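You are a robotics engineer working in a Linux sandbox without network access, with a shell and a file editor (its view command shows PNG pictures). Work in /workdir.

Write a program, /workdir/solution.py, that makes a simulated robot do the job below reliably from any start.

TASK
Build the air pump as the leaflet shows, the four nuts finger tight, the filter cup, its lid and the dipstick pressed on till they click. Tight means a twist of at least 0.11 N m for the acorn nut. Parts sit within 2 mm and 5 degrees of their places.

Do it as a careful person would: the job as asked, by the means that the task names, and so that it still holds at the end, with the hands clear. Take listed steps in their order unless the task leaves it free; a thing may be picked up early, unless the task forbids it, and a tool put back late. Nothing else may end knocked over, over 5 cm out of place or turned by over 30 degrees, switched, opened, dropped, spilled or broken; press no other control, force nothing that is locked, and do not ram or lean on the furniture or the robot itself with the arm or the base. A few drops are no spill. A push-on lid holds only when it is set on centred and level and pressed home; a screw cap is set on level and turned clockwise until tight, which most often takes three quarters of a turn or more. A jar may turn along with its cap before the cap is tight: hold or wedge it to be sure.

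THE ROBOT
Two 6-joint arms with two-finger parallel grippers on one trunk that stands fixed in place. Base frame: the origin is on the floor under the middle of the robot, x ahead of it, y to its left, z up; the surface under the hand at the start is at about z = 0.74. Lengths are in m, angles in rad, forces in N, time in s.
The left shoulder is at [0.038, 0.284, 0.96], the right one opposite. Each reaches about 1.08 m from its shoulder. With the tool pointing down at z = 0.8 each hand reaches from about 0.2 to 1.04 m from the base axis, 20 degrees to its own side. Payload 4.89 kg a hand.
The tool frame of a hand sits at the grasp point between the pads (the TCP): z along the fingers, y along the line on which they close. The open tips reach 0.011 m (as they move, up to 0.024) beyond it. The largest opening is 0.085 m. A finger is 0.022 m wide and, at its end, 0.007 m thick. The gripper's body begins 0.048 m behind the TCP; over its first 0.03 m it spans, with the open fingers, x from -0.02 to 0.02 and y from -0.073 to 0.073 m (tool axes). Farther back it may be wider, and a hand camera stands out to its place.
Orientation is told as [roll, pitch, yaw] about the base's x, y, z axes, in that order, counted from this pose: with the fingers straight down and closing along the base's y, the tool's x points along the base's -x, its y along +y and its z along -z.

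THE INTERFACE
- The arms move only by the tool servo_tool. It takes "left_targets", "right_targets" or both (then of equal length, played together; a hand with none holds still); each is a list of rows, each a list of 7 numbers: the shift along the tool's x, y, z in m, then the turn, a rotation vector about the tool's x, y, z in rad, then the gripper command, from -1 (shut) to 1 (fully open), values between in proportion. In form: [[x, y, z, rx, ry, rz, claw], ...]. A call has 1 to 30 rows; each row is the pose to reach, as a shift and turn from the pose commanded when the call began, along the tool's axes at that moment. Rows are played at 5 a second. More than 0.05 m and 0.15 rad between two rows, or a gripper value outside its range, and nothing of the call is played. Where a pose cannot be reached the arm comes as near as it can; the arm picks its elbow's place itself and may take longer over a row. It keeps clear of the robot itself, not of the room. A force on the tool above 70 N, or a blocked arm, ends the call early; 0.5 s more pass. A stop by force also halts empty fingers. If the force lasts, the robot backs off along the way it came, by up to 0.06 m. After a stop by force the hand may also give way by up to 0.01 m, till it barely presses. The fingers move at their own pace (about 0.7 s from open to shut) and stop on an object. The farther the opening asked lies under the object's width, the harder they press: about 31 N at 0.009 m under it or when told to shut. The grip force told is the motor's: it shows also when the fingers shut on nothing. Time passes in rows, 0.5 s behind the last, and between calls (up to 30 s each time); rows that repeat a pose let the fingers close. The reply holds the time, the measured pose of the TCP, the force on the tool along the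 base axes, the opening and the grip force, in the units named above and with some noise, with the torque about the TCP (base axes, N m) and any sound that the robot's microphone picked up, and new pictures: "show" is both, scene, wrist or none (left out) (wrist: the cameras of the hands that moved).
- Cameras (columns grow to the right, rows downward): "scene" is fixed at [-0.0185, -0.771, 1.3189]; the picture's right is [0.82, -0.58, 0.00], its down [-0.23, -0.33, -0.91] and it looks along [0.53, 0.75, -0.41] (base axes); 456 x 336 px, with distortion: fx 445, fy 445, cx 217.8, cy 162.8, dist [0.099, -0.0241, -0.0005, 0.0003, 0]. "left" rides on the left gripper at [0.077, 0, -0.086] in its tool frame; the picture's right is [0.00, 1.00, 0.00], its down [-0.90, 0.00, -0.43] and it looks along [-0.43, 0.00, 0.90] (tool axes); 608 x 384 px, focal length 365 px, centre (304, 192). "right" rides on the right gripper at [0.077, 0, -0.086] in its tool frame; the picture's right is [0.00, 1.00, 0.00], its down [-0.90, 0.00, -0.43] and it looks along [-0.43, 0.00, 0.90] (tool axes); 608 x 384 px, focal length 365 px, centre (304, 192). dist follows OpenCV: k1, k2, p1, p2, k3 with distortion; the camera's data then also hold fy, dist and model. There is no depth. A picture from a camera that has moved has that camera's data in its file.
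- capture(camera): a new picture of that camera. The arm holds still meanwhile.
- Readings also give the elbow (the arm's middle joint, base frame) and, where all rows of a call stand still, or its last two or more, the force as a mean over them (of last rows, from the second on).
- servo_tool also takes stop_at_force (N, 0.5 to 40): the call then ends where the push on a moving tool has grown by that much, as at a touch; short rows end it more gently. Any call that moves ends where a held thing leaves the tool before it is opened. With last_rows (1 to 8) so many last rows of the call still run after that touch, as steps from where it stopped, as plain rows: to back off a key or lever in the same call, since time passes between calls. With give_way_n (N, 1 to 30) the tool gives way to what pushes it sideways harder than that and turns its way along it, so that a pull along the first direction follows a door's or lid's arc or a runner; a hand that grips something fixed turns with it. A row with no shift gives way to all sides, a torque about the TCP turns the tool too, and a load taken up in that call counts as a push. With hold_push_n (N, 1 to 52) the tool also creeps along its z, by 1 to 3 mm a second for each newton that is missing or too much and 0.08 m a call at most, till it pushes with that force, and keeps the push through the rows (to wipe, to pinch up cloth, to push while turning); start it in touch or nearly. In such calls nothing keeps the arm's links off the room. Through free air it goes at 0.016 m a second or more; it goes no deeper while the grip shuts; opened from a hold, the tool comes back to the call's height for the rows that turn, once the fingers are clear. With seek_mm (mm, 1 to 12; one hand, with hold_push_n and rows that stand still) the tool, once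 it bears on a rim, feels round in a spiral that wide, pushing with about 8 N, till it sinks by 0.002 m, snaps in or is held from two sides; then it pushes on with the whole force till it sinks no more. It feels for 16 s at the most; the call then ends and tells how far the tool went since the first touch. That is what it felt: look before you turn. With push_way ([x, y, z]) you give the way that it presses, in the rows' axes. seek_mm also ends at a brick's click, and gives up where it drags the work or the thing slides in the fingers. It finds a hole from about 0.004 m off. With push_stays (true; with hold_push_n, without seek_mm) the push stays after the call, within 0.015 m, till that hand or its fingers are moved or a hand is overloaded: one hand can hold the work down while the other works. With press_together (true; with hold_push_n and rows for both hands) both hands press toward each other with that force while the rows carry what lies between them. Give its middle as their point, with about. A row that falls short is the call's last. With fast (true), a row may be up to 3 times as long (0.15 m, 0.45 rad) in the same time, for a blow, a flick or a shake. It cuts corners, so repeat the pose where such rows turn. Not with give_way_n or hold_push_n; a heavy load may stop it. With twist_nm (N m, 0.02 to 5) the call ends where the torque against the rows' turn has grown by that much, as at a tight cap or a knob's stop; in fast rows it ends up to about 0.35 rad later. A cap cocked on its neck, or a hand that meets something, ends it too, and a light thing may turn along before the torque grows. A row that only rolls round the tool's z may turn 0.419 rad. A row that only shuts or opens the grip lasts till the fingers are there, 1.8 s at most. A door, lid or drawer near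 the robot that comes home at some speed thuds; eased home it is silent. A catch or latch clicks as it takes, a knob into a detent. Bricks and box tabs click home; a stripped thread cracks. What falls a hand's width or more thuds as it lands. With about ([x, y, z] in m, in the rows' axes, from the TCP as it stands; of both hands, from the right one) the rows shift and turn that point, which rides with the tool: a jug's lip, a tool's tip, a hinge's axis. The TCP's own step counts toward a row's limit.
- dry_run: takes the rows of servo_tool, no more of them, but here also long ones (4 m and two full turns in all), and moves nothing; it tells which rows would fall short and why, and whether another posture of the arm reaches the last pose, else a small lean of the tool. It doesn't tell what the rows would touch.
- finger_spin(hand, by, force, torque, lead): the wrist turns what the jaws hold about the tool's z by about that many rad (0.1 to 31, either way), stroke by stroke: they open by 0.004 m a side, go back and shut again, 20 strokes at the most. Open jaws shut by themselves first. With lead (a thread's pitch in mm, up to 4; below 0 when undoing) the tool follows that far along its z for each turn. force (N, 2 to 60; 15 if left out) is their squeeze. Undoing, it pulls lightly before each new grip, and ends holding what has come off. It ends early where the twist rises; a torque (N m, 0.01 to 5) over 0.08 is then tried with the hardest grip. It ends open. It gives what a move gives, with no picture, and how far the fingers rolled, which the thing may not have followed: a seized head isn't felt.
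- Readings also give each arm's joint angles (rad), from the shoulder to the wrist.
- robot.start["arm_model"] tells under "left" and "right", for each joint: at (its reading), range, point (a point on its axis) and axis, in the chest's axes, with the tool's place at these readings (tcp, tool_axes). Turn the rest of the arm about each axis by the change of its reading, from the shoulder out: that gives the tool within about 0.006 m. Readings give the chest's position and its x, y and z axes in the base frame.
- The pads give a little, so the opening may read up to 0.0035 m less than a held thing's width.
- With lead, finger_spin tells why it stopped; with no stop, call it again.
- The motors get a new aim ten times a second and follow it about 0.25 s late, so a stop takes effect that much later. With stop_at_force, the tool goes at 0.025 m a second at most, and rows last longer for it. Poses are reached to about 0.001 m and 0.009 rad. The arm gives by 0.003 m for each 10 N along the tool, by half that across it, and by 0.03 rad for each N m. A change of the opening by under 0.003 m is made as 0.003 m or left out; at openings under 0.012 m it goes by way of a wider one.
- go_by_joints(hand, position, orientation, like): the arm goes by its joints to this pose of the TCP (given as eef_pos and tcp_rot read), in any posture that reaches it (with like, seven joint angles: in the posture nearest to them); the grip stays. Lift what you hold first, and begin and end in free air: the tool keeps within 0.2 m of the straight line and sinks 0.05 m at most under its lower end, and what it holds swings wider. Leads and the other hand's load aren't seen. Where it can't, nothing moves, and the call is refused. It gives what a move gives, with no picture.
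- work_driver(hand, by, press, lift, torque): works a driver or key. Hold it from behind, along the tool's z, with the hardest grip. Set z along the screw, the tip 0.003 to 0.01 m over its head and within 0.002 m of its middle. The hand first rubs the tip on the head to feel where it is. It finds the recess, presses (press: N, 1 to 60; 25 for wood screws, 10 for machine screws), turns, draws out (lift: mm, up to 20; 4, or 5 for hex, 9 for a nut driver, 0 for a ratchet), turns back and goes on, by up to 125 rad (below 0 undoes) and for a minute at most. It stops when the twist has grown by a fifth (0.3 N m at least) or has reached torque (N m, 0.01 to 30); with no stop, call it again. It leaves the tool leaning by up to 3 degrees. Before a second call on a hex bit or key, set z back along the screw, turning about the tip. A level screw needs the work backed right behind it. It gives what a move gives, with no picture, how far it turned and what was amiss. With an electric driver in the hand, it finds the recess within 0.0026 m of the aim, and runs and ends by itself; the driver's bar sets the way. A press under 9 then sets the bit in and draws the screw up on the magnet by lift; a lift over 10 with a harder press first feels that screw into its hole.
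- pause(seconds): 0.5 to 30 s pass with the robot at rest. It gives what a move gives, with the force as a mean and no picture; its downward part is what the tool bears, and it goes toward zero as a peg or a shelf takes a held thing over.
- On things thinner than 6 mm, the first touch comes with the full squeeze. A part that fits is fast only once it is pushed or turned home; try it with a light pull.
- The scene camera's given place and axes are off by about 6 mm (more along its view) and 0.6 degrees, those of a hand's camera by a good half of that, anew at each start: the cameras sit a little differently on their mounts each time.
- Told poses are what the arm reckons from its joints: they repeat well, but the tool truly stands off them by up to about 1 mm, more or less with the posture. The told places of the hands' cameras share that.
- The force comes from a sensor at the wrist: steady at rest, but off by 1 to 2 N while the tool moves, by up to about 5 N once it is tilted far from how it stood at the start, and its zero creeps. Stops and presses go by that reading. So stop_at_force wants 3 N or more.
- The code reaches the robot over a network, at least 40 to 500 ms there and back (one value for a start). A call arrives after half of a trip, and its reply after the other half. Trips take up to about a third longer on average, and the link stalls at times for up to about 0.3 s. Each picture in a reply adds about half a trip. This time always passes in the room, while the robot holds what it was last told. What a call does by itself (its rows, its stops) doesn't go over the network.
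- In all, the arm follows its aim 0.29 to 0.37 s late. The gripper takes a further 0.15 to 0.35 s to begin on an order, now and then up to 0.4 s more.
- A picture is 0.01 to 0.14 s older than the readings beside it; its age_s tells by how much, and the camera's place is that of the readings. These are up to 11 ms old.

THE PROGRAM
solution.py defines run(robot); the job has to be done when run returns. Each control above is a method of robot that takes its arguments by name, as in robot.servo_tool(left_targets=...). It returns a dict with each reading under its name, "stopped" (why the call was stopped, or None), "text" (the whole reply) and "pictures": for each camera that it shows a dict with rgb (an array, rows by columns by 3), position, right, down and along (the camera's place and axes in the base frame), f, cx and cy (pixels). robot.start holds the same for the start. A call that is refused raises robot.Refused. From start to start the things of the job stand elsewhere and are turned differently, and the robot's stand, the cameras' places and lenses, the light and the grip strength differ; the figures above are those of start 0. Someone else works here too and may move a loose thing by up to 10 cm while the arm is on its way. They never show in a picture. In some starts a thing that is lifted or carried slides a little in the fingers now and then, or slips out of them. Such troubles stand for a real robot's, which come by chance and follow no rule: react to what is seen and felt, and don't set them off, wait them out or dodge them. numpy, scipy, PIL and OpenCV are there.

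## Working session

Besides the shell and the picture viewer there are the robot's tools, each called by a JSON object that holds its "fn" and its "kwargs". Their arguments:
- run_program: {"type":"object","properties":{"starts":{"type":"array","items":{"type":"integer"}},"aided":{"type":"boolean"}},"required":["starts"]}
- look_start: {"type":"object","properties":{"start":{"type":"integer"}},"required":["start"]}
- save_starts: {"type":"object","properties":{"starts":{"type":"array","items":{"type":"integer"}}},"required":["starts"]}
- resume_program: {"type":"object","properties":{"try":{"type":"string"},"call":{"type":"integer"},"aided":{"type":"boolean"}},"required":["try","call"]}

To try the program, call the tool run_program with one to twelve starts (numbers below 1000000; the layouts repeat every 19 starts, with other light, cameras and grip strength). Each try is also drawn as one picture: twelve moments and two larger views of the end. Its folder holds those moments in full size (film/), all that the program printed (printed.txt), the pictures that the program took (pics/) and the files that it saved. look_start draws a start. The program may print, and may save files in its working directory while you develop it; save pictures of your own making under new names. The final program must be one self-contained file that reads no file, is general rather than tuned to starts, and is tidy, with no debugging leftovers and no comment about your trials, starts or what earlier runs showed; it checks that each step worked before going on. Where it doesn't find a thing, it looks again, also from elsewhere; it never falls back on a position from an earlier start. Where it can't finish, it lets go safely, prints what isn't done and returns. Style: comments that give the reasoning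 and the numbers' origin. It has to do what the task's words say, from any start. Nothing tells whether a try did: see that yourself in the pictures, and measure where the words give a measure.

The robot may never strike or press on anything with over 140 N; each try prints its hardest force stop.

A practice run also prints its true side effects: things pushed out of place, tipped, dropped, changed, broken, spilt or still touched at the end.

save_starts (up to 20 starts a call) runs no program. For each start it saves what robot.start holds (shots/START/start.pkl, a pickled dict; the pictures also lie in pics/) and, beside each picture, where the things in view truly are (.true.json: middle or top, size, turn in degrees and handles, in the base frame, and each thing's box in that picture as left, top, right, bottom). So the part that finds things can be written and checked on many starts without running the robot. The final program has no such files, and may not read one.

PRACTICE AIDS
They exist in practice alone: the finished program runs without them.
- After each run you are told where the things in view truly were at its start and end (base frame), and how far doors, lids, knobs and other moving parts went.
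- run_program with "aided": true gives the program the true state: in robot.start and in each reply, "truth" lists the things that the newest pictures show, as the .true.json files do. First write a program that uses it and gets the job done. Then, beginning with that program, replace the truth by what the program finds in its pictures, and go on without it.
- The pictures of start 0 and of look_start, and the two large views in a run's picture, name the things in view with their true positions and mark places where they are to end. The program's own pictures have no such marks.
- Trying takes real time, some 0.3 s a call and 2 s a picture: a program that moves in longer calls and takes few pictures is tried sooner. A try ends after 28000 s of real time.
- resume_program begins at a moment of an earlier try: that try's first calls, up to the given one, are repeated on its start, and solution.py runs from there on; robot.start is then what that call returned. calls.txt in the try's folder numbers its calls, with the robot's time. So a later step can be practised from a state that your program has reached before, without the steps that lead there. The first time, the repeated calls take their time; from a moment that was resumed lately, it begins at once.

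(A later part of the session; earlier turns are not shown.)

```bash
cd /workdir && cat src/g_job.py
```

```text
# ---------------------------------------------------------------------------------------------
# The job
# ---------------------------------------------------------------------------------------------
BENCH_HEIGHT = 0.74     # as the task tells it; the pump's fit corrects it
PITCH = 1.25            # mm: the studs are M8
PUSHES = (14, 23, 34)   # push fits take 6 to 30 N, and the sensor may be off by a few


class Job:
    def __init__(self, robot):
        self.robot = robot
        self.arms = [Arm(robot, "left"), Arm(robot, "right")]
        self.bench = None
        self.busy = None            # the arm that is over the bench
        self.held = None            # the part in its fingers
        self.hold = None
        self.last_seen = None       # where to look first for the part that is wanted

    # ----- moving and looking -----------------------------------------------------------------
    def solids(self, without=()):
        if self.bench is None:      # nothing on the bench is as high as the hands are at the start
            return Solids([block(pose(), (150, 2000), (-2000, 2000), (0, 1045))])
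        return self.bench.solids(without)

    def use(self, arm):
        """Parks the other arm beside the bench, so that the two never meet."""
        for other in self.arms:
            if other is not arm and self.busy in (other, None):
                other.travel(pose((0.35, 0.7 * other.side, 1.12), tool_axes(np.pi)), self.solids())
        self.busy = arm

    def look(self, arm, target, distance, tilt=15, earlier=(), without=()):
        """A view of a point, from about `tilt` degrees off the vertical and from another side than the earlier ones."""
        self.use(arm)
        solids, hand = self.solids(), gripper_balls(arm.opening)
        screens = self.solids(without)
        options = []
        for side, slant, farther in itertools.product(np.arange(0, 360, 30) * DEG, (0, 15, 30, 45), (0, 0.05, 0.11)):
            axes = tool_axes(side, (slant - 25.45) * DEG)
            camera = pose(axes=axes) @ arm.mount
            # The point is put a little above the picture's middle, clear of the fingers.
            sight = camera[:3, :3] @ unit(np.array([0, -0.1, 1]))
            tool = pose(target - (distance + farther) * sight - camera[:3, 3], axes)
            angles, now = arm.joints(tool), arm.joints(arm.aim)
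            if angles is not None:
                alike = sum(max(0, 1 - angle_between(sight, target - view.eye) / (35 * DEG)) for view in earlier)
                options.append((abs(slant - tilt) / 30 + 12 * farther + arm.strain(tool) + 4 * alike
                                + (0 if now is None else 0.1 * abs(angles - now)[5]), tool))
        options.sort(key=lambda option: option[0])
        probes = target + 0.008 * np.array([(0, 0, 0), (1, 0, 0), (-1, 0, 0), (0, 1, 0), (0, -1, 0)])
        for hidden_allowed in (0, 2, 5):
            for _, tool in options:
                hidden = screens.hide((tool @ arm.mount)[:3, 3], probes).sum() if hidden_allowed < 5 else 0
                if hidden <= hidden_allowed and arm.clearance(tool, hand, solids) > 0.008 and arm.path(arm.aim, tool, solids):
                    arm.travel(tool, solids)
                    return arm.picture()
        return None

    def nearest_arms(self, point):
        return sorted(self.arms, key=lambda arm: np.linalg.norm(apply(arm.mirror, arm.shoulder) - point)
                      - 0.15 * (arm is self.busy))

    def glance(self, target, distance, **how):
        """A list with the view of the first arm that can take it."""
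        for arm in self.nearest_arms(target):
            view = self.look(arm, target, distance, **how)
            if view:
                return [view.mask_fingers()]
        return []

    # ----- getting to know the bench ----------------------------------------------------------
    def find_pump(self):
        """The pump's pose to a few mm, from high above."""
        body = Shape([prism(slab(114, 140, 1, 0, x=-11), 6.3), prism(slab(74, 100, 12, 6), 80)])
        for x, y in ((0.55, 0.1), (0.8, 0.15), (0.55, -0.3), (0.55, 0.45), (0.35, 0), (0.8, -0.3)):
            for view in self.glance(np.array([x, y, BENCH_HEIGHT]), 0.52, tilt=0):
                tries = []
                for pixel in peaks(cv2.blur(view.paint("pump blue"), (91, 91)), 0.15, 61, 3):
                    spot = view.on_level(pixel, BENCH_HEIGHT + 0.02) - 0.02 * UP
                    for yaw in np.arange(-30, 31, 6) * DEG:
                        frame = view.centred(body, pose(spot, turn(z=yaw)), "pump blue")
                        for _ in range(2):
                            frame[:3, 3] = view.on_level(view.pixels(view.slide(PUMP, frame, 30)[:3, 3]), BENCH_HEIGHT)
                        frame = fit(PUMP, frame, [view], (0.01, 0.01, 0.005, 0, 0, 0.1))
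                        tries.append((view.support(PUMP, frame), frame))
                score, frame = max(tries, key=lambda scored: scored[0], default=(0, None))
                if score > 0.55:
                    return frame
        raise Failed("the pump is nowhere to be seen")

    def survey(self):
        """Measures the pump, both cameras' mounts, the fittings and the loose parts."""
        self.bench = Bench(self.find_pump())
        views = []
        for arm in self.nearest_arms(self.bench.spot(0, 0)):
            own, agreement = [], 0
            for tilt in (15, 30, 30, 30, 45, 45):
                own += filter(None, [self.look(arm, self.bench.spot(0, 0, 142), 0.25, tilt, own)])
                if len(own) >= 4:
                    pump, mount = calibrate(PUMP, self.bench.pump, own)
                    agreement = np.median([min(view.support(PUMP, pump), view.support(finger_shape(view.gap), view.tool))
                                           for view in own])
                    if agreement > 0.7:     # a true fit has about 0.8 of its edges borne out
                        break
            if agreement < 0.5:
                raise Failed(f"the {arm.name} camera does not show the pump as it should be")
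            arm.mount = mount
            if views:
                shift = self.bench.pump[:3, 3] - pump[:3, 3]
                arm.rebase(shift)
                for view in own:
                    view.tool, view.camera = shifted(view.tool, shift), shifted(view.camera, shift)
            else:
                self.bench = Bench(pump)
            for x, y in ((-130, 130), (60, 130), (60, 380), (-130, 380)):
                own += filter(None, [self.look(arm, self.bench.spot(x, y * arm.side), 0.36, 0)])
            views += [view.mask_fingers() for view in own]
        if not self.bench.measure_fittings(views):
            raise Failed("the board with the plates or the strip with the washers is not to be seen")
        self.bench.loose = self.bench.recognise(views, KINDS)
        # What is still missing may be hidden by the pump, and would be in the way there.
        for x, y in ((95, 0), (-95, 0)):
            if len(self.bench.loose) < sum(kind.count for kind in KINDS):
                self.bench.loose += self.bench.recognise(self.glance(self.bench.spot(x, y), 0.28, tilt=0),
                                                         KINDS, self.bench.loose)

    def find(self, kind):
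        """The loose parts of a kind; if none is known, it is sought where it was last and then all over the bench."""
        near = self.bench.spot(0, 0) if self.last_seen is None else self.last_seen
        spots = [self.bench.spot(x, y) for x, y in itertools.product((-130, 90), (0, -150, 150, -310, 310, -470, 450))]
        spots.sort(key=lambda spot: np.linalg.norm(spot - near))
        looks = [(near, 0.3, 0), (near, 0.25, 30)]
        looks += [(spot, 0.3, 0) for spot in spots] + [(spot, 0.22, 30) for spot in spots]
        views = []
        for target, distance, tilt in looks:
            if any(part.kind is kind for part in self.bench.loose):
                break
            views += self.glance(target, distance, tilt=tilt, earlier=views[-1:] if tilt else ())
            self.bench.loose += self.bench.recognise(views[-2:], KINDS, self.bench.loose)
        parts = [part for part in self.bench.loose if part.kind is kind]
        if not parts:
            raise Failed(f"no {kind.name} is to be seen")
        return parts

    def update(self, part, views):
        """Measures a loose part anew; one that the last view does not show is struck from the list."""
        others = [other for other in self.bench.loose if other is not part]
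        found = locate(part.kind, part.frame, views, self.solids([part]))
        if len(views) == 1:
            # At first sight from near by, other ways of lying are weighed too.
            rivals = self.bench.recognise(views, [part.kind], others)
            found = max([found] + [rival for rival in rivals if clash(rival, part)], key=score_of)
        if judge(part.kind, found.frame, views[-1:]) < 0.8 * SURE or any(clash(found, other) for other in others):
            self.bench.loose = others + self.bench.recognise(views[-1:], [part.kind], others)
            raise Mishap(f"the {part.kind.name} is not where it was")
        part.frame, part.score = found.frame, found.score

    # ----- taking and putting down ------------------------------------------------------------
    def choose(self, parts, seat):
        """Which of these parts to take, how, and whether straight to the seat."""
        arms = sorted(self.arms, key=lambda arm: arm is not self.busy)
        for way in (Planner.to_seat, Planner.to_stand, Planner.to_open_spot):
            for part in sorted(parts, key=lambda part: part.lying):
                if part.kind is seat.kind or way is Planner.to_open_spot:
                    transfer = way(Planner(self.bench, arms, part, seat), part)
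                    if transfer:
                        return transfer, part, way is Planner.to_seat
        return None, parts[0], False

    def fetch(self, seat):
        """Takes a part for a seat; gives the pose to put it down at if it cannot go straight there."""
        transfer, part, _ = self.choose(self.find(seat.kind), seat)
        self.last_seen = part.waist
        arms = [transfer.arm] if transfer else self.nearest_arms(part.waist)
        view = next(filter(None, (self.look(arm, part.waist, 0.16 + part.kind.width * MM / 2, without=[part])
                                  for arm in arms)), None)
        if view is None:
            raise Mishap(f"no camera can be brought to the {part.kind.name}")
        self.update(part, [view.mask_fingers()])
        transfer, part, straight = self.choose([part], seat)
        if transfer is None:        # what lies closest to it has to go first
            near = sorted((other for other in self.bench.loose if 0 < math.dist(other.waist, part.waist) < 0.08),
                          key=lambda other: math.dist(other.waist, part.waist))
            transfer, part, straight = self.choose(near or [part], seat)
        if transfer is None:
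            raise Failed(f"there is no way to grip the {seat.kind.name} where it lies")
        self.use(transfer.arm)
        self.take(part, transfer, view)
        return None if straight else transfer.goal

    def take(self, part, transfer, first_view):
        """Looks at a part once more from just above, grips it and lifts it."""
        arm, hold, kind = transfer.arm, transfer.hold, part.kind
        arm.opening = transfer.opening
        depth = depth_of(kind, hold)
        arm.travel(backed(part.frame @ hold.tool, max(0.04, depth + 0.02)), self.solids())
        self.update(part, [first_view, arm.picture().mask_fingers()])
        tool = part.frame @ hold.tool
        arm.settle(backed(tool, depth + 3 * MM))
        # A thin part on a flat top is taken with the finger tips on that top. They reach farther
        # as they close, so the hand draws back by that much after the touch.
        growth = tip_reach(hold.width) - tip_reach(transfer.opening)
        tips = moved_balls(backed(tool, -1.5 * MM), gripper_balls(hold.width)[0])
        grounded = kind.height < 3 * MM and self.solids([part]).clearance(tips) < -0.5 * MM
        touched = arm.feel((depth + 3 * MM + grounded * (growth + 2 * MM)) * tool[:3, 2], 5)
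        if touched and (tool[:3, 3] - arm.measured[:3, 3]) @ tool[:3, 2] > 2 * MM:
            raise Mishap(f"a finger met something over the {kind.name}")
        if touched and growth > 1.2 * MM:
            arm.play([backed(arm.aim, growth - 0.7 * MM)])
        arm.grip(hold.width - 10 * MM)
        # The pads give by up to 3.5 mm, and a part may turn in them to its narrowest.
        widths = [hold.width, *([kind.width * MM] if hold.rough else []), *([kind.crosswise * MM] if kind is NUT else [])]
        if not min(widths) - 4 * MM < arm.gap < max(widths) + 2 * MM:
            raise Mishap(f"the fingers did not close on the {kind.name}")
        # The pads have drawn the part to their middle.
        gripped = inverse(arm.measured) @ part.frame
        gripped[1, 3] -= apply(gripped, kind.waist * MM * UP)[1]
        self.bench.loose.remove(part)
        self.held, self.hold = part, dataclasses.replace(hold, tool=inverse(gripped), width=arm.gap)
        arm.load = moved_balls(gripped, np.vstack([box_balls(x, y, z, 9, 1) for x, y, z, _ in kind.boxes()]))
        arm.move(shifted(arm.aim, 0.025 * UP))

    def still_held(self):
        """Empty fingers close on to the opening asked, 10 mm under the part's width."""
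        return self.held is not None and self.busy.gap > self.hold.width - 3.5 * MM

    def look_in_hand(self):
        """Measures how the part sits in the fingers, since it may have slid on the way."""
        arm, kind = self.busy, self.held.kind
        view = arm.picture().mask_fingers()
        arm.unloaded = np.array(arm.reading("mean force"))
        if not self.still_held():
            raise Mishap(f"the {kind.name} has slipped out of the fingers")
        if not self.hold.rough:
            frame = in_fingers(kind, view.tool @ inverse(self.hold.tool), view)
            self.hold = dataclasses.replace(self.hold, tool=inverse(frame) @ view.tool)

    def let_go(self):
        """Opens just enough and rises clear of the part."""
        arm, rise = self.busy, depth_of(self.held.kind, self.hold) + 8 * MM
        arm.grip(self.hold.width + 7 * MM)
        self.held, arm.load = None, None
        arm.move(shifted(arm.aim, rise * UP))

    def put_down(self, goal):
        """Sets the held part down by feel, where it is to rest at this pose."""
        arm, part = self.busy, self.held
        above = shifted(goal, 0.014 * UP)
        arm.travel(above @ self.hold.tool, self.solids())
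        self.look_in_hand()
        arm.move(above @ self.hold.tool)
        arm.feel(-0.02 * UP, 4)
        part.frame = goal
        self.last_seen = part.waist
        self.bench.loose.append(part)
        self.let_go()

    def recover(self):
        """Frees the hand after a mishap; a part that it still holds is put back where it lay."""
        arm = self.busy
        arm.ease()
        if self.held and not self.still_held():
            self.last_seen = np.array([*arm.measured[:2, 3], self.bench.height])
            self.held, arm.load = None, None
        if not self.held:
            arm.grip(max(arm.opening, arm.gap + 6 * MM))
        arm.move(shifted(arm.aim, 0.04 * UP))
        if self.held:
            self.put_down(self.held.frame)

    # ----- setting in -------------------------------------------------------------------------
    def set_in(self, seat):
        """Brings the held part over its seat and lowers it by feel; tells whether it got all the way."""
        arm = self.busy
        # The part never sits in the fingers quite as planned. The last way is felt, so it may be a little tighter.
        tight = self.bench.solids(slack=1.5 * MM)
        for _ in range(3):
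            _, goal = release_pose(arm, self.hold, seat, self.solids())
            if goal is None:
                _, goal = release_pose(arm, self.hold, seat, tight)
            if goal is None:
                break
            over = pose(seat.raised(seat.entry + 7)[:3, 3], goal[:3, :3])
            arm.travel(over @ self.hold.tool, self.solids())
            self.look_in_hand()
            if best_place(arm, self.hold, goal[None], tight)[1] is None:
                continue
            arm.settle(over @ self.hold.tool)
            if self.lower(seat, goal):
                return goal[2, 3] < seat.frame[2, 3] + 1.5 * MM
            arm.move(over @ self.hold.tool)
        raise Mishap(f"the {seat.kind.name} does not go onto its seat")

    def lower(self, seat, goal):
        """Feels the held part down to a pose; tells whether it got there."""
        def lacking():
            return (arm.measured @ inverse(self.hold.tool))[2, 3] - goal[2, 3]

        arm = self.busy
        # A nut stops on the start of the thread, and what clicks stops 4 mm over its seat.
        enough = (seat.entry - 1 if seat.kind is NUT else 5.5 if seat.clicks else 1.5) * MM
        for _ in range(3):
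            before = lacking()
            arm.feel(-(before + 1.5 * MM) * UP, 5)
            if lacking() < enough or lacking() > before - 1.5 * MM:
                break
        if lacking() > enough and seat.kind is not NUT:
            arm.press(10, seek_mm=3)
            arm.ease()
        if not self.still_held():
            raise Mishap(f"the {seat.kind.name} has slipped out of the fingers")
        return lacking() < enough + (2.5 * MM if seat.kind is NUT else 0)

    def screw_on(self):
        """Runs the held nut down its stud till the twist is well over the 0.11 N m that count as tight."""
        arm, travelled = self.busy, 0
        self.held, arm.load = None, None
        for _ in range(6):
            # Each call ends with the fingers open.
            arm.note(self.robot.finger_spin(hand=arm.name, by=20, force=20, torque=0.2, lead=PITCH))
            arm.aim, arm.opening, arm.sureness = arm.measured, arm.gap, 0
            travelled += PITCH * arm.reply["fingers rolled"] / (2 * np.pi)
            reason = str(arm.reply["stopped"])
            # The thread takes the nut 7.5 mm down; a twist before that is not yet the washer.
            tight = "torque asked" in reason and travelled > 6
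            if tight or "nothing" in reason:
                break
        arm.move(shifted(arm.aim, 0.025 * UP))
        return tight

    def push_home(self):
        """Pushes harder step by step, till there is a click or the fingers slide down the part."""
        arm = self.busy
        clicks, floor = arm.clicks, arm.measured[2, 3] - 8 * MM
        for force in PUSHES:
            arm.press(force)
            if arm.clicks > clicks or arm.measured[2, 3] < floor:
                break
        arm.ease()

    def tamp(self, part, seat):
        """Presses a part home with the finger tips on its top."""
        kind = seat.kind
        top = kind.shape.bodies[0 if kind is HEAD else -1][:, 2].max() * UP
        holds = [hold_at(top, turn(x=lean * DEG) @ FROM_ABOVE, seat.span, 0, -11 * abs(np.sin(lean * DEG)), 0)
                 for lean in (0, 9, -9, 18, -18, 27, -27)]
        solids = self.solids([part])
        plans = [(*release_pose(arm, hold, seat, solids), arm, hold) for arm in self.arms for hold in holds]
        _, goal, arm, hold = min(plans, key=lambda plan: plan[0] - 0.5 * (plan[2] is self.busy))
        if goal is None:
            return
        self.use(arm)
        arm.opening = hold.width
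        over = pose(seat.raised(min(seat.entry, 60) + 10)[:3, 3], goal[:3, :3]) @ hold.tool
        arm.travel(over, self.solids())
        arm.tare()
        arm.feel((goal @ hold.tool)[:3, 3] - over[:3, 3] - 2.5 * MM * UP, 8)
        if seat.clicks:
            self.push_home()
        arm.move(over)

    def seen_on(self, part, seat):
        """Whether pictures show the part on its seat; if so, its pose is set to what they show."""
        kind, views = seat.kind, []
        for tilt in (30, 15, 30):
            views += self.glance(apply(seat.frame, kind.height * UP), 0.17, tilt=tilt, earlier=views, without=[part])
            if views:
                frame = fit(kind.shape, seat.frame, views, (0.001, 0.001, 0.002, 0.02, 0.02, 0.3 if kind is NUT else 0.01))
                off = inverse(seat.frame) @ frame
                # Heights are seen less surely than places, and a part that hangs on its guides is far higher.
                if (judge(kind, frame, views) > 0.35 and np.hypot(*off[:2, 3]) < 2 * MM and abs(off[2, 3]) < 3 * MM
                        and angle_between(off[:3, 2], UP) < 4 * DEG):
                    part.frame = frame
                    return True
        return False

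    def fasten(self, seat):
        """Puts the held part on its seat for good."""
        def clicks():
            return sum(arm.clicks for arm in self.arms)

        part, before = Part(seat.kind, seat.frame), clicks()
        self.last_seen = seat.frame[:3, 3] * (1, 1, 0) + self.bench.height * UP
        self.set_in(seat)
        tight = seat.kind is not NUT or self.screw_on()
        if seat.clicks and clicks() == before:
            self.push_home()
        if self.held:
            self.hold.tool = inverse(seat.frame) @ self.busy.aim        # the fingers may have slid down it
            self.let_go()
        self.bench.built.append(part)
        if seat.clicks and clicks() == before:
            self.tamp(part, seat)
        if not self.seen_on(part, seat):
            if seat.kind is not NUT:
                self.tamp(part, seat)
            if not self.seen_on(part, seat):
                raise Mishap(f"the {seat.kind.name} is not on its seat")
        if not tight or seat.clicks and clicks() == before:
            raise Failed(f"the {seat.kind.name} is on, but not fast")

    def install(self, seat):
        """Gets a part onto a seat, by way of the bench where needed; gives its pose there."""
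        self.last_seen, troubled, done = None, False, len(self.bench.built)
        for arm in self.arms:
            arm.shunned.clear()
        for _ in range(12):
            try:
                if troubled:
                    self.recover()
                    troubled = False
                stopover = self.fetch(seat)
                if stopover is None:
                    self.fasten(seat)
                    return self.bench.built[-1].frame
                self.put_down(stopover)
            except (Mishap, self.robot.Refused) as mishap:
                print(f"Trying again: {mishap}.")
                del self.bench.built[done:]
                self.busy.shunned.append(self.busy.bound_for)
                troubled = True
        raise Failed(f"the {seat.kind.name} could not be fitted")

    def build(self):
        """The leaflet's steps. Heights are those of the parts' undersides over the bench."""
        def at(x, y, z, base=None):
            middle = self.bench.spot(0, 0) if base is None else base[:3, 3]
            return pose((*middle[:2], self.bench.height), self.bench.pump[:3, :3]) @ pose(np.array([x, y, z]) * MM)

        def stack(kind, z):
            return self.install(Seat(kind, at(0, 0, z), STUD_TOP - z, 44))

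        stack(BASE_GASKET, DECK)
        stack(CYLINDER, 86)
        stack(COPPER_GASKET, 146)
        valve_plate = stack(VALVE_PLATE, 148)
        self.install(Seat(INTAKE_VALVE, at(0, POCKET, 151, valve_plate), 5, 0))
        self.install(Seat(OUTLET_VALVE, at(0, -POCKET, 151, valve_plate), 5, 0))
        stack(HEAD_GASKET, 156)
        head = stack(HEAD, 157.5)
        for x, y in STUDS:
            self.install(Seat(WASHER, at(x, y, 183.5), STUD_TOP - 183.5, 10))
        for x, y in STUDS:
            self.install(Seat(NUT, at(x, y, 185.1), STUD_TOP - 185.1, 0, leans=(0,)))
        cup = self.install(Seat(CUP, at(0, SPIGOT, 183.5, head), 7.5, 28, clicks=True))
        self.install(Seat(ELEMENT, at(0, 0, 192.5, cup), 9.5, 14))
        self.install(Seat(LID, at(0, 0, 193.5, cup), 22, 15, clicks=True))
        self.install(Seat(DIPSTICK, at(TUBE, 0, 15.2), 46, 0, clicks=True, leans=(27, -27, 36, -36, 45, -45)))

    def withdraw(self):
        """Puts down what is still held and takes the hands away."""
        try:
            if self.held:
                self.recover()
            self.use(None)
        except (Failed, Mishap) as trouble:
            print(f"The hands stay where they are: {trouble}.")


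def run(robot):
    job = Job(robot)
    try:
        job.survey()
        job.build()
        print("The pump is built.")
    except (Failed, Mishap, robot.Refused) as trouble:
        built = [part.kind for part in job.bench.built] if job.bench else []
        print(f"Stopped: {trouble}.")
        print("Not fitted: " + ", ".join(kind.name for kind in KINDS if built.count(kind) < kind.count) + ".")
    job.withdraw()
```

```bash
cd /workdir && cat dev/log.py dev/plan.py dev/off.py dev/t35.py dev/env.py dev/resume.py dev/mkresume.py; ls runs | tr '\n' ' '; nproc
```

```text
# ---- development harness ----
import pickle, time, traceback, gzip
_log=open('log.txt','w',buffering=1); _J=[None]; _pics=[]; _truth={}
np.set_printoptions(precision=1,suppress=True,linewidth=200)
def _t():
    j=_J[0]; return max(a.reply['time_s'] for a in j.arms) if j else 0
def L(*a): print('%7.1f'%_t(),*a,file=_log)
def _loc(p):
    b=_J[0].bench; return b.local(p) if b else np.array(p)*1000
def _fr(f):
    if f is None: return 'None'
    return '%s yaw%.0f tilt%.1f'%(_loc(f[:3,3]),bearing(f[:3,0])/DEG,angle_between(f[:3,2],UP)/DEG)
def _tl(f): return '%s side%.0f lean%.0f'%(_loc(f[:3,3]),bearing(f[:3,0])/DEG,angle_between(f[:3,2],-UP)/DEG)
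def _true(kind,frame,reply=None):
    T=[t for t in (reply or _J[0].busy.reply).get('truth') or [] if kind.name in t['name']]
    if not T: return 'truth -'
    T=[t for t in T if np.linalg.norm(frame[:3,3]-t['centre'])<.12] or T
    c=apply(frame,(kind.shape.corners.min(0)+kind.shape.corners.max(0))/2)
    t=min(T,key=lambda t:np.linalg.norm(c-t['centre'])); return 'err%s tilt%s'%((c-t['centre'])*1000,t['tilt'])
def _wrap(owner,name,after=None,before=None):
    f=owner[name] if isinstance(owner,dict) else getattr(owner,name)
    def g(*a,**k):
        if before: before(*a,**k)
        t=time.process_time()
        try: r=f(*a,**k)
        except Exception as e:
            L('  !',name,type(e).__name__,e); raise
        if after:
            s=after(r,*a,**k)
            if s is not None: L(name,s,'[%.1fs]'%(time.process_time()-t) if time.process_time()-t>1 else '')
        return r
    if isinstance(owner,dict): owner[name]=g
    else: setattr(owner,name,g)
def _note(r,arm,reply):
    if (reply.get('stopped') and 'changed by' not in str(reply['stopped'])) or reply.get('heard') or 'fingers rolled' in reply:
        return '%s stopped=%s heard=%s rolled=%s at %s gap %.1f'%(arm.name,reply.get('stopped'),reply.get('heard'),reply.get('fingers rolled'),_loc(arm.measured[:3,3]),arm.gap*1000)
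_wrap(Arm,'note',_note)
def _play(r,arm,poses,**o):
    if 'hold_push_n' in o:
        said=[l for l in arm.reply['text'].split('\n') if not l.startswith(('left_','right_','chest','time_s','truth'))]
        return '%s F%s at %s %s'%({k:v for k,v in o.items() if k!='push_way'},np.array(arm.reading('ft_force')),_loc(arm.measured[:3,3]),' | '.join(said)[:300])
_wrap(Arm,'play',_play)
def _pic(v,arm):
    import inspect
    tag=([f.function for f in inspect.stack(0) if f.function in ('look_in_hand','take','seen_on','fetch','find','survey','find_pump')]+['other'])[0]
    j=_J[0]; v.number=len(_pics); p=dict(arm.reply['pictures'][arm.name])
    _pics.append(dict(tag=tag,hand=arm.name,pic=p,position=arm.measured[:3,3],gap=arm.gap,mount=arm.mount,truth=arm.reply.get('truth'),t=_t(),seat=getattr(j,'_seat',None),
        held=None if not j.held else (j.held.kind.name,j.hold.tool,j.hold.rough),pump=j.bench.pump if j.bench else None))
_wrap(Arm,'picture',_pic)
_wrap(Arm,'feel',lambda r,arm,s,f,**k:'%s by %.1f -> %s F%s'%(r,np.linalg.norm(s)*1000,_loc(arm.measured[:3,3]),np.array(arm.reading('ft_force'))))
_wrap(Arm,'grip',lambda r,arm,o:'ask %.1f gap %.1f force %.0f'%(o*1000,arm.gap*1000,arm.reading('gripper_force')))
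_wrap(Arm,'settle',lambda r,arm,g,**k:'left %s'%((g[:3,3]-arm.measured[:3,3])*1000))
_wrap(Arm,'ease',lambda r,arm:'F%s at %s'%(np.array(arm.reading('ft_force'))-arm.unloaded,_loc(arm.measured[:3,3])))
_wrap(Job,'find_pump',lambda r,j:_fr(r))
def _dump(j):
    b=j.bench
    return dict(pump=b.pump,fittings=b.fittings,loose=[(p.kind.name,p.frame,p.score) for p in b.loose],built=[(p.kind.name,p.frame) for p in b.built],
                arms=[dict(mount=a.mount,offset=a.offset,aim=a.aim,opening=a.opening) for a in j.arms],busy=j.busy and j.busy.name)
def _survey(r,j):
    pickle.dump(dict(_dump(j),start={k:v for k,v in j.robot.start.items() if k!='pictures'}),open('bench.pkl','wb'))
    return 'pump %s yaw %.2f offsets %s found %d missing %s weak %s'%(j.bench.pump[:3,3]*1000,bearing(j.bench.pump[:3,0])/DEG,[a.offset*1000 for a in j.arms],len(j.bench.loose),
        [k.name for k in KINDS if sum(p.kind is k for p in j.bench.loose)<k.count],[(p.kind.name,round(p.score,2)) for p in j.bench.loose if p.score<.6])
_wrap(Job,'survey',_survey)
def _begin(j,seat):
    j._seat=(seat.kind.name,seat.frame); L('=====',seat.kind.name,'calls',_calls[0]); _states.append(dict(_dump(j),call=_calls[0],name=seat.kind.name)); pickle.dump(_states,open('states.pkl','wb'))
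    if seat.kind.name==STOP_AT: raise Failed('stop')
_states=[]; _calls=[0]
_wrap(Job,'install',None,_begin)
def _choose(r,j,parts,seat):
    t,p,s=r
    if not t: return 'NONE '+_fr(p.frame)
    return '%s %s straight=%s cost %.1f open %.0f pick %s place %s'%(t.arm.name,'rough'*t.hold.rough,s,t.cost,t.opening*1000,_tl(p.frame@t.hold.tool),_tl(t.goal@t.hold.tool))
_wrap(Job,'choose',_choose)
_wrap(Job,'update',lambda r,j,p,v:'#%d %s score %.2f %s'%(v[-1].number,_fr(p.frame),p.score,_true(p.kind,p.frame)))
def _inf(r,kind,frame,view):
    d=inverse(view.tool)@r@inverse(inverse(view.tool)@frame); w=kind.waist*MM*UP
    return '#%d moved(tool) %s rot %s support %.2f (was %.2f) %s'%(view.number,(apply(r,w)-apply(frame,w))@view.tool[:3,:3]*1000,rotation_vector(d[:3,:3])/DEG,view.support(kind.shape,r),view.support(kind.shape,frame),_true(kind,r))
_wrap(globals(),'in_fingers',_inf)
_wrap(Job,'lower',lambda r,j,seat,goal:'%s lacking %.1f goal over seat %.1f'%(r,((j.busy.measured@inverse(j.hold.tool))[2,3]-goal[2,3])*1000,(goal[2,3]-seat.frame[2,3])*1000))
_wrap(Job,'screw_on',lambda r,j:str(r))
_wrap(Job,'tamp',lambda r,j,p,seat:'done')
_wrap(Job,'put_down',lambda r,j,g:_fr(j.bench.loose[-1].frame))
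_wrap(Job,'find',lambda r,j,k:None); _wrap(Job,'recover',lambda r,j:'ok')
_wrap(Job,'seen_on',lambda r,j,p,seat:'#%d %s seat:%s'%(len(_pics)-1,r and 'off %s tilt %.1f'%((p.frame[:3,3]-seat.frame[:3,3])*1000,angle_between(p.frame[:3,2],UP)/DEG),_true(seat.kind,seat.frame)))
_init=Job.__init__
def _init2(self,robot): _init(self,robot); _J[0]=self
Job.__init__=_init2
class _Counted:
    def __init__(s,r): s._r=r
    def __getattr__(s,n):
        f=getattr(s._r,n)
        if n in ('servo_tool','finger_spin','pause','capture','go_by_joints'):
            def g(*a,**k): _calls[0]+=1; return f(*a,**k)
            return g
        return f
_run=run
STOP_AT=None
def run(robot):
    try: _run(_Counted(robot))
    except Exception: L(traceback.format_exc()); print(traceback.format_exc()[-600:])
    L('end, cpu %.0f calls %d pics %d'%(time.process_time(),_calls[0],len(_pics)))
    pickle.dump(_pics,open('pics.pkl','wb'))
"""kinematic dry run of the whole job on a saved bench"""
from env import *
import types
def load(path):
    D=pickle.load(open(path,'rb')); robot=types.SimpleNamespace(start=D['start'],Refused=KeyError)
    j=Job(robot); j.bench=Bench(D['pump']); j.bench.fittings=D['fittings']; K={k.name:k for k in KINDS}
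    F=list(D['fittings'])
    if len(F)==13:
        foot=F[-5][0]@pose((-.099,0,-.002))
        F[-4:-2]=[block(foot @ pose((0.038, 0, 0.27), turn(y=-30 * DEG)), (-8, 12), (-220, 220), (-320, 6))]+[block(foot @ pose(axes=turn(y=15 * DEG)), (7, 100), (y - 8, y + 8), (0, 230)) for y in (125, -125)]
    j.bench.fittings=F
    j.bench.loose=[Part(K[n],f,s) for n,f,s in D['loose']]
    for a,d in zip(j.arms,D['arms']): a.mount,a.aim,a.opening=d['mount'],d['aim'],d['opening']
    for a in j.arms: a.aim=pose((0.35,0.7*a.side,1.12),tool_axes(np.pi))
    j.busy=[a for a in j.arms if a.name==D['busy']][0]; return j
J=[None]; TIME=[0]
def play(self,poses,**o):
    self.aim=poses[-1]; TIME[0]+=.2*len(poses)+.9
    assert all(self.joints(p) is not None for p in poses), 'unreachable'
    return False
Arm.play=play; Arm.measured=property(lambda s:getattr(s,'aim',np.eye(4))); Arm.gap=property(lambda s:getattr(s,'fake',.085))
def grip(s,o): s.fake=o+.01 if o<s.opening else o; s.opening=min(o,OPEN)
Arm.grip=grip; Arm.force=lambda s:np.zeros(3)
Arm.picture=lambda s:types.SimpleNamespace(mask_fingers=lambda:None,eye=(s.aim@s.mount)[:3,3])
Job.update=lambda *a:None; Job.look_in_hand=lambda s:None
def seen_on(s,part,seat):
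    assert s.glance(apply(seat.frame,seat.kind.height*UP),0.17,tilt=30,without=[part]); return True
Job.seen_on=seen_on
def lower(s,seat,goal): s.busy.play([goal@s.hold.tool]); s.busy.clicks+=1; return True
Job.lower=lower
def screw_on(s): s.held=s.busy.load=None; s.busy.opening=.022; s.busy.move(shifted(s.busy.aim,.025*UP)); return True
Job.screw_on=screw_on
def feel(s,shift,f): s.play([shifted(s.aim,shift*(0.55 if abs(shift[2]+.02)<1e-9 else 1))]); return False
Arm.feel=feel
_c=Job.choose; N=[0]
def choose(s,parts,seat):
    t0=time.time(); r=t,p,st=_c(s,parts,seat); N[0]+=1
    tl=lambda f:'side%4.0f lean%3.0f'%(bearing(f[:3,0])/DEG,angle_between(f[:3,2],-UP)/DEG)
    if not t: print('  NONE',p.kind.name,s.bench.local(p.waist).round())
    elif N[0]%2==0 and (VERBOSE or t.cost>(4.5 if st else 7.5)): print('  %-15s %s %-5s %s cost %.1f open %2.0f pick %s %s place %s %s %.1fs'%(p.kind.name,'seat ' if st else 'bench',t.arm.name,'rough'*t.hold.rough,t.cost,t.opening/MM,s.bench.local(p.waist).round(),tl(p.frame@t.hold.tool),'+%.0f'%((t.goal[2,3]-seat.frame[2,3])/MM) if st else s.bench.local(t.goal[:3,3]).round(),tl(t.goal@t.hold.tool),time.time()-t0),flush=True)
    return r
Job.choose=choose
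def find(s,kind):
    p=[p for p in s.bench.loose if p.kind is kind]
    if not p: raise Failed('missing '+kind.name)
    return p
Job.find=find
_tr=Arm.travel
def travel(s,goal,solids):
    try: _tr(s,goal,solids)
    except Mishap:
        hand=gripper_balls(s.opening)+([] if s.load is None else [s.load]); print('  NOWAY',s.name,s.aim[:3,3],goal[:3,3],s.joints(s.aim),s.joints(goal))
        if VERBOSE:
            for t in (s.aim,goal): print('   ',[round(solids.clearance(moved_balls(t,g))/MM,1) for g in hand],s.clearance(t,[],solids)/MM,'up',[round(s.clearance(shifted(t,h*UP),hand,solids)/MM,1) for h in (0,.01,.02,.04,.08,.13,.2,.3)],'back',[round(s.clearance(backed(t,h),hand,solids)/MM,1) for h in (.01,.02,.04,.08,.13,.2,.3)])
        raise
Arm.travel=travel
VERBOSE='-v' in sys.argv
def one(path):
    import io,contextlib
    out=io.StringIO()
    with contextlib.redirect_stdout(out):
        j=load(glob.glob('/workdir/runs/%s/bench.pkl'%path)[0]); t=time.time(); print(path,j.bench.pump[:2,3]); TIME[0]=N[0]=0
        try: j.build(); j.withdraw()
        except Failed as e: print('  FAILED',e)
        print('  cpu %.0f sim %.0f transfers %d'%(time.time()-t,TIME[0],N[0]//2))
if __name__=='__main__':
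    from multiprocessing import Pool
    paths=[a for a in sys.argv[1:] if a!='-v']
    if paths==['all']: paths=list({int(p.split('start')[1].split('/')[0])%19:p.split('/')[3] for p in sorted(glob.glob('/workdir/runs/*/bench.pkl'))}.values())
    with Pool(2) as p:
        for o in p.imap(one,paths): print(o,end='',flush=True)
"""offline access to the pictures of a logged run"""
from env import *
K={k.name:k for k in KINDS}
def run_of(name):
    d='/workdir/runs/%s/'%name; D=pickle.load(open(d+'bench.pkl','rb')); b=Bench(D['pump']); b.fittings=D['fittings']; b.loose=[Part(K[n],f,s) for n,f,s in D['loose']]
    P=pickle.load(open(d+'pics.pkl','rb')); b.D=D
    class Views:
        def __len__(s): return len(P)
        def __getitem__(s,n):
            p=P[n]; a=D['arms'][p['hand']=='right']; early=p['tag'] in('survey','find_pump') and np.abs(p['mount']-a['mount']).max()>1e-9
            v=HandView(p['pic'],p['position']+(a['offset'] if early else 0),p['gap'],a['mount']).mask_fingers(); v.p=p; v.raw=p['pic']['rgb']; v.number=n; return v
    return b,P,Views()
def truth_of(p,kind): return [t for t in p['truth'] or [] if kind.name in t['name']]
def save(rows,name='a'): cv2.imwrite('/workdir/v/%s.png'%name,np.clip(rows,0,255).astype(np.uint8)[...,::-1])
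def grid(ims,cols):
    ims=list(ims)
    while len(ims)%cols: ims.append(ims[0]*0)
    return np.vstack([np.hstack(ims[i:i+cols]) for i in range(0,len(ims),cols)])
"""survey offline on logged runs, against truth"""
from off import *
import sys
def err(b,part,T):
    k=part.kind; c=apply(part.frame,(k.shape.corners.min(0)+k.shape.corners.max(0))/2)
    T=[t for t in T if k.name in t['name']]
    if not T: return None
    t=min(T,key=lambda t:np.linalg.norm(c-t['centre'])); return (c-t['centre'])/MM,angle_between(part.frame[:3,2],UP)/DEG,t['tilt']
def one(r):
    b,P,V=run_of(r); n=[i for i,p in enumerate(P) if p['tag']=='survey']; vs=[V[i] for i in n]; T=[t for i in n for t in P[i]['truth'] or []]
    old=b.loose; b.loose=[]; t=time.process_time(); b.measure_fittings(vs); F=b.recognise(vs,KINDS); out='%s %.0fs found %d (was %d) missing %s\n'%(r,time.process_time()-t,len(F),len(old),[k.name for k in KINDS if sum(p.kind is k for p in F)<k.count])
    for p in F:
        e=err(b,p,T); z=5 if p.kind is HEAD or p.kind is DIPSTICK else 1.6
        if e and (np.hypot(*e[0][:2])>(2.5 if p.kind not in(HEAD,NUT,DIPSTICK) else 9) or abs(e[0][2])>z or abs(e[1]-e[2])>3 or p.score<.55): out+='   %s %s err %s tilt %.0f/%d score %.2f\n'%(p.kind.name,b.local(p.waist).round(),*e,p.score)
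    D=b.D; D['fittings']=b.fittings; D['loose']=[(p.kind.name,p.frame,p.score) for p in F]; pickle.dump(D,open('/workdir/runs/%s/bench2.pkl'%r,'wb'))
    return out
if __name__=='__main__':
    from multiprocessing import Pool
    R=sys.argv[1:] or list({int(p.split('start')[1].split('/')[0])%19:p.split('/')[3] for p in sorted(glob.glob('/workdir/runs/*/pics.pkl'))}.values())
    with Pool(2) as p:
        for o in p.imap(one,R): print(o,end='',flush=True)
import sys,glob,time,pickle; sys.path.insert(0,'/workdir/dev')
from ds import *
for _p in sorted(glob.glob('/workdir/src/*.py')): exec(compile(open(_p).read(),_p,'exec'))
np.set_printoptions(precision=2,suppress=True,linewidth=160)
def overlay(view,items,scale=3,box=None,raw=None):
    im=np.clip(view.rgb if raw is None else raw,0,255).astype(np.uint8)
    px=[view.pixels(s.edges(view,f,2.5)[0]) for s,f in items]
    if box is None:
        a=np.vstack(px); lo=np.maximum(a.min(0)-10,0).astype(int); hi=np.minimum(a.max(0)+10,(608,384)).astype(int)
    elif box=='all': lo,hi=np.array([0,0]),np.array([608,384])
    else:
        c=np.vstack(px).mean(0); lo=np.clip(c-box/2,0,(608-box,384-box)).astype(int); hi=lo+box
    im=cv2.resize(im[lo[1]:hi[1],lo[0]:hi[0]],None,fx=scale,fy=scale,interpolation=cv2.INTER_CUBIC)
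    for p in px:
        for u,v in (p-lo+0.5)*scale-0.5: cv2.circle(im,(int(round(u*8)),int(round(v*8))),8,(255,0,255),-1,cv2.LINE_AA,3)
    return im
def score(shape,sights,sig=1.0):
    a=b=0
    for v,f in sights:
        _,_,off,dis=v.match(shape,f,max(sig,1.0),3.0); a+=(dis*np.exp(-.5*(off/sig)**2)).sum(); b+=len(off)
    return a/b
def tune(build,par,sights,step,sig,keys=None):
    for k in keys or list(par):
        s=lambda d: score(build({**par,k:par[k]+d}),sights,sig)
        a,b,c=s(-step),s(0),s(step)
        d=np.clip(0.5*(c-a)/max(2*b-a-c,1e-9),-1.5,1.5)*step
        par[k]=round(par[k]+d,2)
    return par
def views(n,pred=lambda d:True):
    cal=pickle.load(open('/workdir/dev/cal.pkl','rb')); D=ds(n); out=[]
    for d in D['data']:
        if pred(d) and (n,d['hand']) in cal:
            f,m=cal[n,d['hand']]; v=HandView(d['pic'],d['tool'][:3,3],d['gap'],m).mask_fingers(); v.hand=d['hand']; v.raw=d['pic']['rgb']; v.d=d; v.pump=f; v.n=n; v.off=f[:3,3]-D['origin']; out.append(v)
    return out
def crop(v,p,r,size=200):
    c=v.pixels(p); k=v.focal/np.linalg.norm(np.array(p)-v.eye)*r
    M=np.array([[2*k/size,0,c[0]-k],[0,2*k/size,c[1]-k]]); return cv2.warpAffine(v.raw,M,(size,size),flags=cv2.INTER_CUBIC|cv2.WARP_INVERSE_MAP)
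# ---- resume from a logged state ----
import base64
_S=pickle.loads(base64.b64decode(RESUME))
_run3=run
def run(robot):
    class R:
        start={**_S['start'],**robot.start}
        def __getattr__(s,n): return getattr(robot,n)
    K={k.name:k for k in KINDS}; todo=[Part(K[n],f) for n,f in _S['built']]; _calls[0]=_S['call']
    def survey(j):
        j.bench=Bench(_S['pump']); j.bench.fittings=_S['fittings']; j.bench.loose=[Part(K[n],f,s) for n,f,s in _S['loose']]
        for a,d in zip(j.arms,_S['arms']): a.mount,a.offset,a.aim,a.opening=d['mount'],d['offset'],d['aim'],d['opening']; a.sureness=3
        j.busy=[a for a in j.arms if a.name==_S['busy']][0]
        pickle.dump(dict(_dump(j),start=_S['start']),open('bench0.pkl','wb'))
    Job.survey=survey; inst=Job.install
    def install(j,seat):
        if not todo and seat.kind.name in SKIP: todo.append(Part(seat.kind,seat.frame))
        if not todo: return inst(j,seat)
        j.bench.built.append(todo.pop(0)); return j.bench.built[-1].frame
    Job.install=install
    _run3(R())
"""mkresume.py RUN KIND [nth] [stop kind]: builds solution.py to resume there, prints the call number"""
import os,sys,pickle,base64,glob; sys.path.insert(0,'/workdir/dev'); import build
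run,kind=sys.argv[1:3]; nth=int(sys.argv[3]) if len(sys.argv)>3 else 0
S=[s for s in pickle.load(open('/workdir/runs/%s/states.pkl'%run,'rb')) if s['name']==kind][nth]
B=pickle.load(open(glob.glob('/workdir/runs/%s/bench*.pkl'%run)[0],'rb')); S['start']=B['start']; S['fittings']=B['fittings']
open('/workdir/dev/_state.py','w').write('RESUME=%r\nSTOP_AT=%r\nSKIP=%r\n'%(base64.b64encode(pickle.dumps(S)),sys.argv[4] if len(sys.argv)>4 else None,os.environ.get('SKIP','').split(',')))
open('/workdir/solution.py','w').write(build.source(['/workdir/dev/%s.py'%n for n in ('log','_state','resume')])); print('call',S['call'])
002_start0 003_start0 004_start0 005_start0 006_start0 007_start0 008_start0 009_start0 010_start0 011_start0 012_start0 013_start3 014_start1 014_start11 014_start12 014_start17 014_start5 014_start6 014_start8 014_start9 015_start2 016_start2 016_start4 016_start6 016_start7 017_start4 018_start0 018_start1 018_start10 018_start11 018_start12 018_start13 018_start14 018_start15 018_start3 018_start5 018_start8 018_start9 019_start7 020_start7 021_start7 022_start7 023_start100 023_start101 023_start103 023_start104 023_start106 023_start108 023_start111 023_start112 023_start113 023_start95 023_start96 023_start98 024_start114 024_start115 024_start116 024_start117 024_start118 024_start119 024_start121 024_start127 025_start114 025_start115 025_start116 025_start117 025_start118 025_start119 026_start133 026_start135 026_start136 026_start137 026_start138 026_start139 2
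```

```bash
cd /workdir && cat dev/exp2.py
```

```text
# ---- experiment: pinching thin parts off the bench ----
import random
def _take(j,part):
    def plan():
        arms=j.nearest_arms(part.waist)
        return Planner(j.bench,arms,part,type('S',(),dict(kind=part.kind))).transfer(part,holds_of(part.kind,(0,9,-9,18,-18)),lambda arm,hold:(0,part.frame))
    tr=plan()
    if not tr: raise Mishap('no plan')
    view=j.look(tr.arm,part.waist,0.16+part.kind.width*MM/2,without=[part]); j.update(part,[view.mask_fingers()]); tr=plan(); j.use(tr.arm); j.take(part,tr,view); return tr.arm
_loc0=locate
def locate(kind,frame,views,*a):
    p=_loc0(kind,frame,views,*a); b=_J[0].bench
    if kind is WASHER:
        z=min(kind.levels,key=lambda l:abs(b.height+l*MM-p.frame[2,3])); f=p.frame.copy(); f[2,3]=b.height+z*MM
        p.frame=fit(kind.shape,f,views,(.003,.003,0,0,0,0)); p.score=max(p.score,.5)
    return p
WASHER.depths=(7,)
def _tr(arm,kind,near):
    T=[t for t in arm.reply.get('truth') or [] if kind.name in t['name'] and t['centre'][2]<.755]
    return min(T,key=lambda t:np.linalg.norm(np.subtract(t['centre'],near)[:2])) if T else None
def _free(j,kind,x,y,side):
    S=j.solids(); c=[j.bench.spot(a,b) for a in range(-140,0,10) for b in range(-440,440,10) if b*side>60]; c=np.array(c)
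    r=S.distances(c+5*MM*UP)[1:].min(0); return c[np.argmax(np.minimum(r,.085)-.02*np.linalg.norm(c-j.bench.spot(x,y),axis=1))]
def pinch(j,kind,rng,count):
    part=[p for p in j.bench.loose if p.kind is kind and abs(p.frame[2,2])>.99 and p.frame[2,3]>j.bench.height+.014][0]; arm=_take(j,part)
    spot=_free(j,kind,-60,0,arm.side)
    if kind is not WASHER and _loc(spot)[1]<0: spot=_free(j,kind,-60,0,1)
    goal=pose(spot,part.frame[:3,:3]); j.put_down(goal); axes0=arm.aim[:3,:3]
    side0=bearing(axes0[:,0])
    for n in range(count):
        arm.move(pose(spot+.09*UP,tool_axes(side0))); arm.opening=.07; arm.picture(); t=_tr(arm,kind,spot)
        if not t or np.linalg.norm(np.subtract(t['centre'],spot)[:2])>.05: L('PINCH lost',t); return
        c=np.array(t['centre'])+arm.offset*0; spot=c*(1,1,0)+j.bench.height*UP
        side=side0 if kind is WASHER else side0+wrap(t['yaw']*DEG-side0,np.pi)
        margin=rng.choice([2,3,6])*MM; under=rng.choice([1,2,3,10])*MM; F=rng.choice([1,4,8,14,25]); mode=rng.choice(['hold','plain']); lean=rng.choice([0,0,0,8,20]); slow=rng.choice([0,1])
        w=kind.width*MM; opening=w+2*margin; axes=tool_axes(side,lean*DEG)
        low=np.array([(9.5 if lean else 0)*MM,0,tip_reach(opening)])
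        if (axes@low)[2]>(axes@(low*(-1,1,1)))[2]: low[0]*=-1
        tool=pose(spot+.005*UP-axes@low,axes); arm.opening=opening
        arm.move(shifted(tool,.02*UP)); arm.settle(tool); arm.tare()
        arm.feel(-.009*UP,3,step=1*MM); z0=_loc(apply(arm.measured,low))[2]
        cant=arm.measured[2,1]/DEG
        if mode=='hold':
            a=arm.aim; rows=[[0,0,0,0,0,0,2*o/OPEN-1] for o in [opening]*8+[w-under]*8]
            arm.note(j.robot.servo_tool(**{arm.name+'_targets':rows},hold_push_n=F,push_way=[float(p) for p in -a[2,:3]])); arm.opening=w-under
            f0=F; f1=arm.reading('ft_force')[2]-arm.unloaded[2]
        else:
            for k in range(3):
                f0=(arm.force()-arm.unloaded)[2]
                if abs(f0-F)<1.5: break
                arm.play([shifted(arm.aim,-(F-f0)*GIVE*UP)])
            arm.grip(w-under); f1=(arm.force()-arm.unloaded)[2]
        g1,gf=arm.gap,arm.reading('gripper_force'); z1=_loc(apply(arm.measured,low*(1,1,0)+(0,0,tip_reach(arm.gap))))[2]
        top=.012; rows=[shifted(arm.aim,k*(.0006 if slow else .012)*UP) for k in range(1,21 if slow else 2)]
        st=arm.play(rows+rows[-1:]); g2=arm.gap; gf2=arm.reading('gripper_force'); arm.aim=pose(arm.measured[:3,3],axes)
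        ok=False
        if gf2>10:
            st=arm.play([shifted(arm.aim,d) for d in [.04*UP,.08*UP,(.03,0,.08),(0,0,.08),.04*UP,(0,0,0),(0,0,0)]]); ok=arm.reading('gripper_force')>10; arm.aim=pose(arm.measured[:3,3],axes)
        L('PINCH',kind.name.replace(' ','_'),mode,'F',F,'under',under*1000,'margin',margin*1000,'lean',lean,'slow',slow,'| tip %.1f cant %.1f push %.0f->%.0f tip %.1f gap %.1f (%.0fN) -> %.1f (%.0fN)'%(z0,cant,f0,f1,z1,g1*1000,gf,g2*1000,gf2),'OK' if ok else 'no')
        if ok: arm.feel(-.03*UP,3)
        arm.grip(w+.007); arm.aim=pose(arm.measured[:3,3],axes); arm.move(shifted(arm.aim,.03*UP))
def _build(j):
    rng=random.Random(int(1e4*j.robot.start['left_eef_pos'][0]+1e6*j.robot.start['right_eef_pos'][2]))
    for k,n in ((WASHER,16),(rng.choice([BASE_GASKET,HEAD_GASKET,COPPER_GASKET]),10)):
        try: pinch(j,k,rng,n)
        except Exception as e:
            L('EXP failed',k.name,repr(e),traceback.format_exc()[-300:].replace('\n','|'))
            try: j.recover()
            except Exception: j.held=j.busy.load=None
Job.build=_build
```

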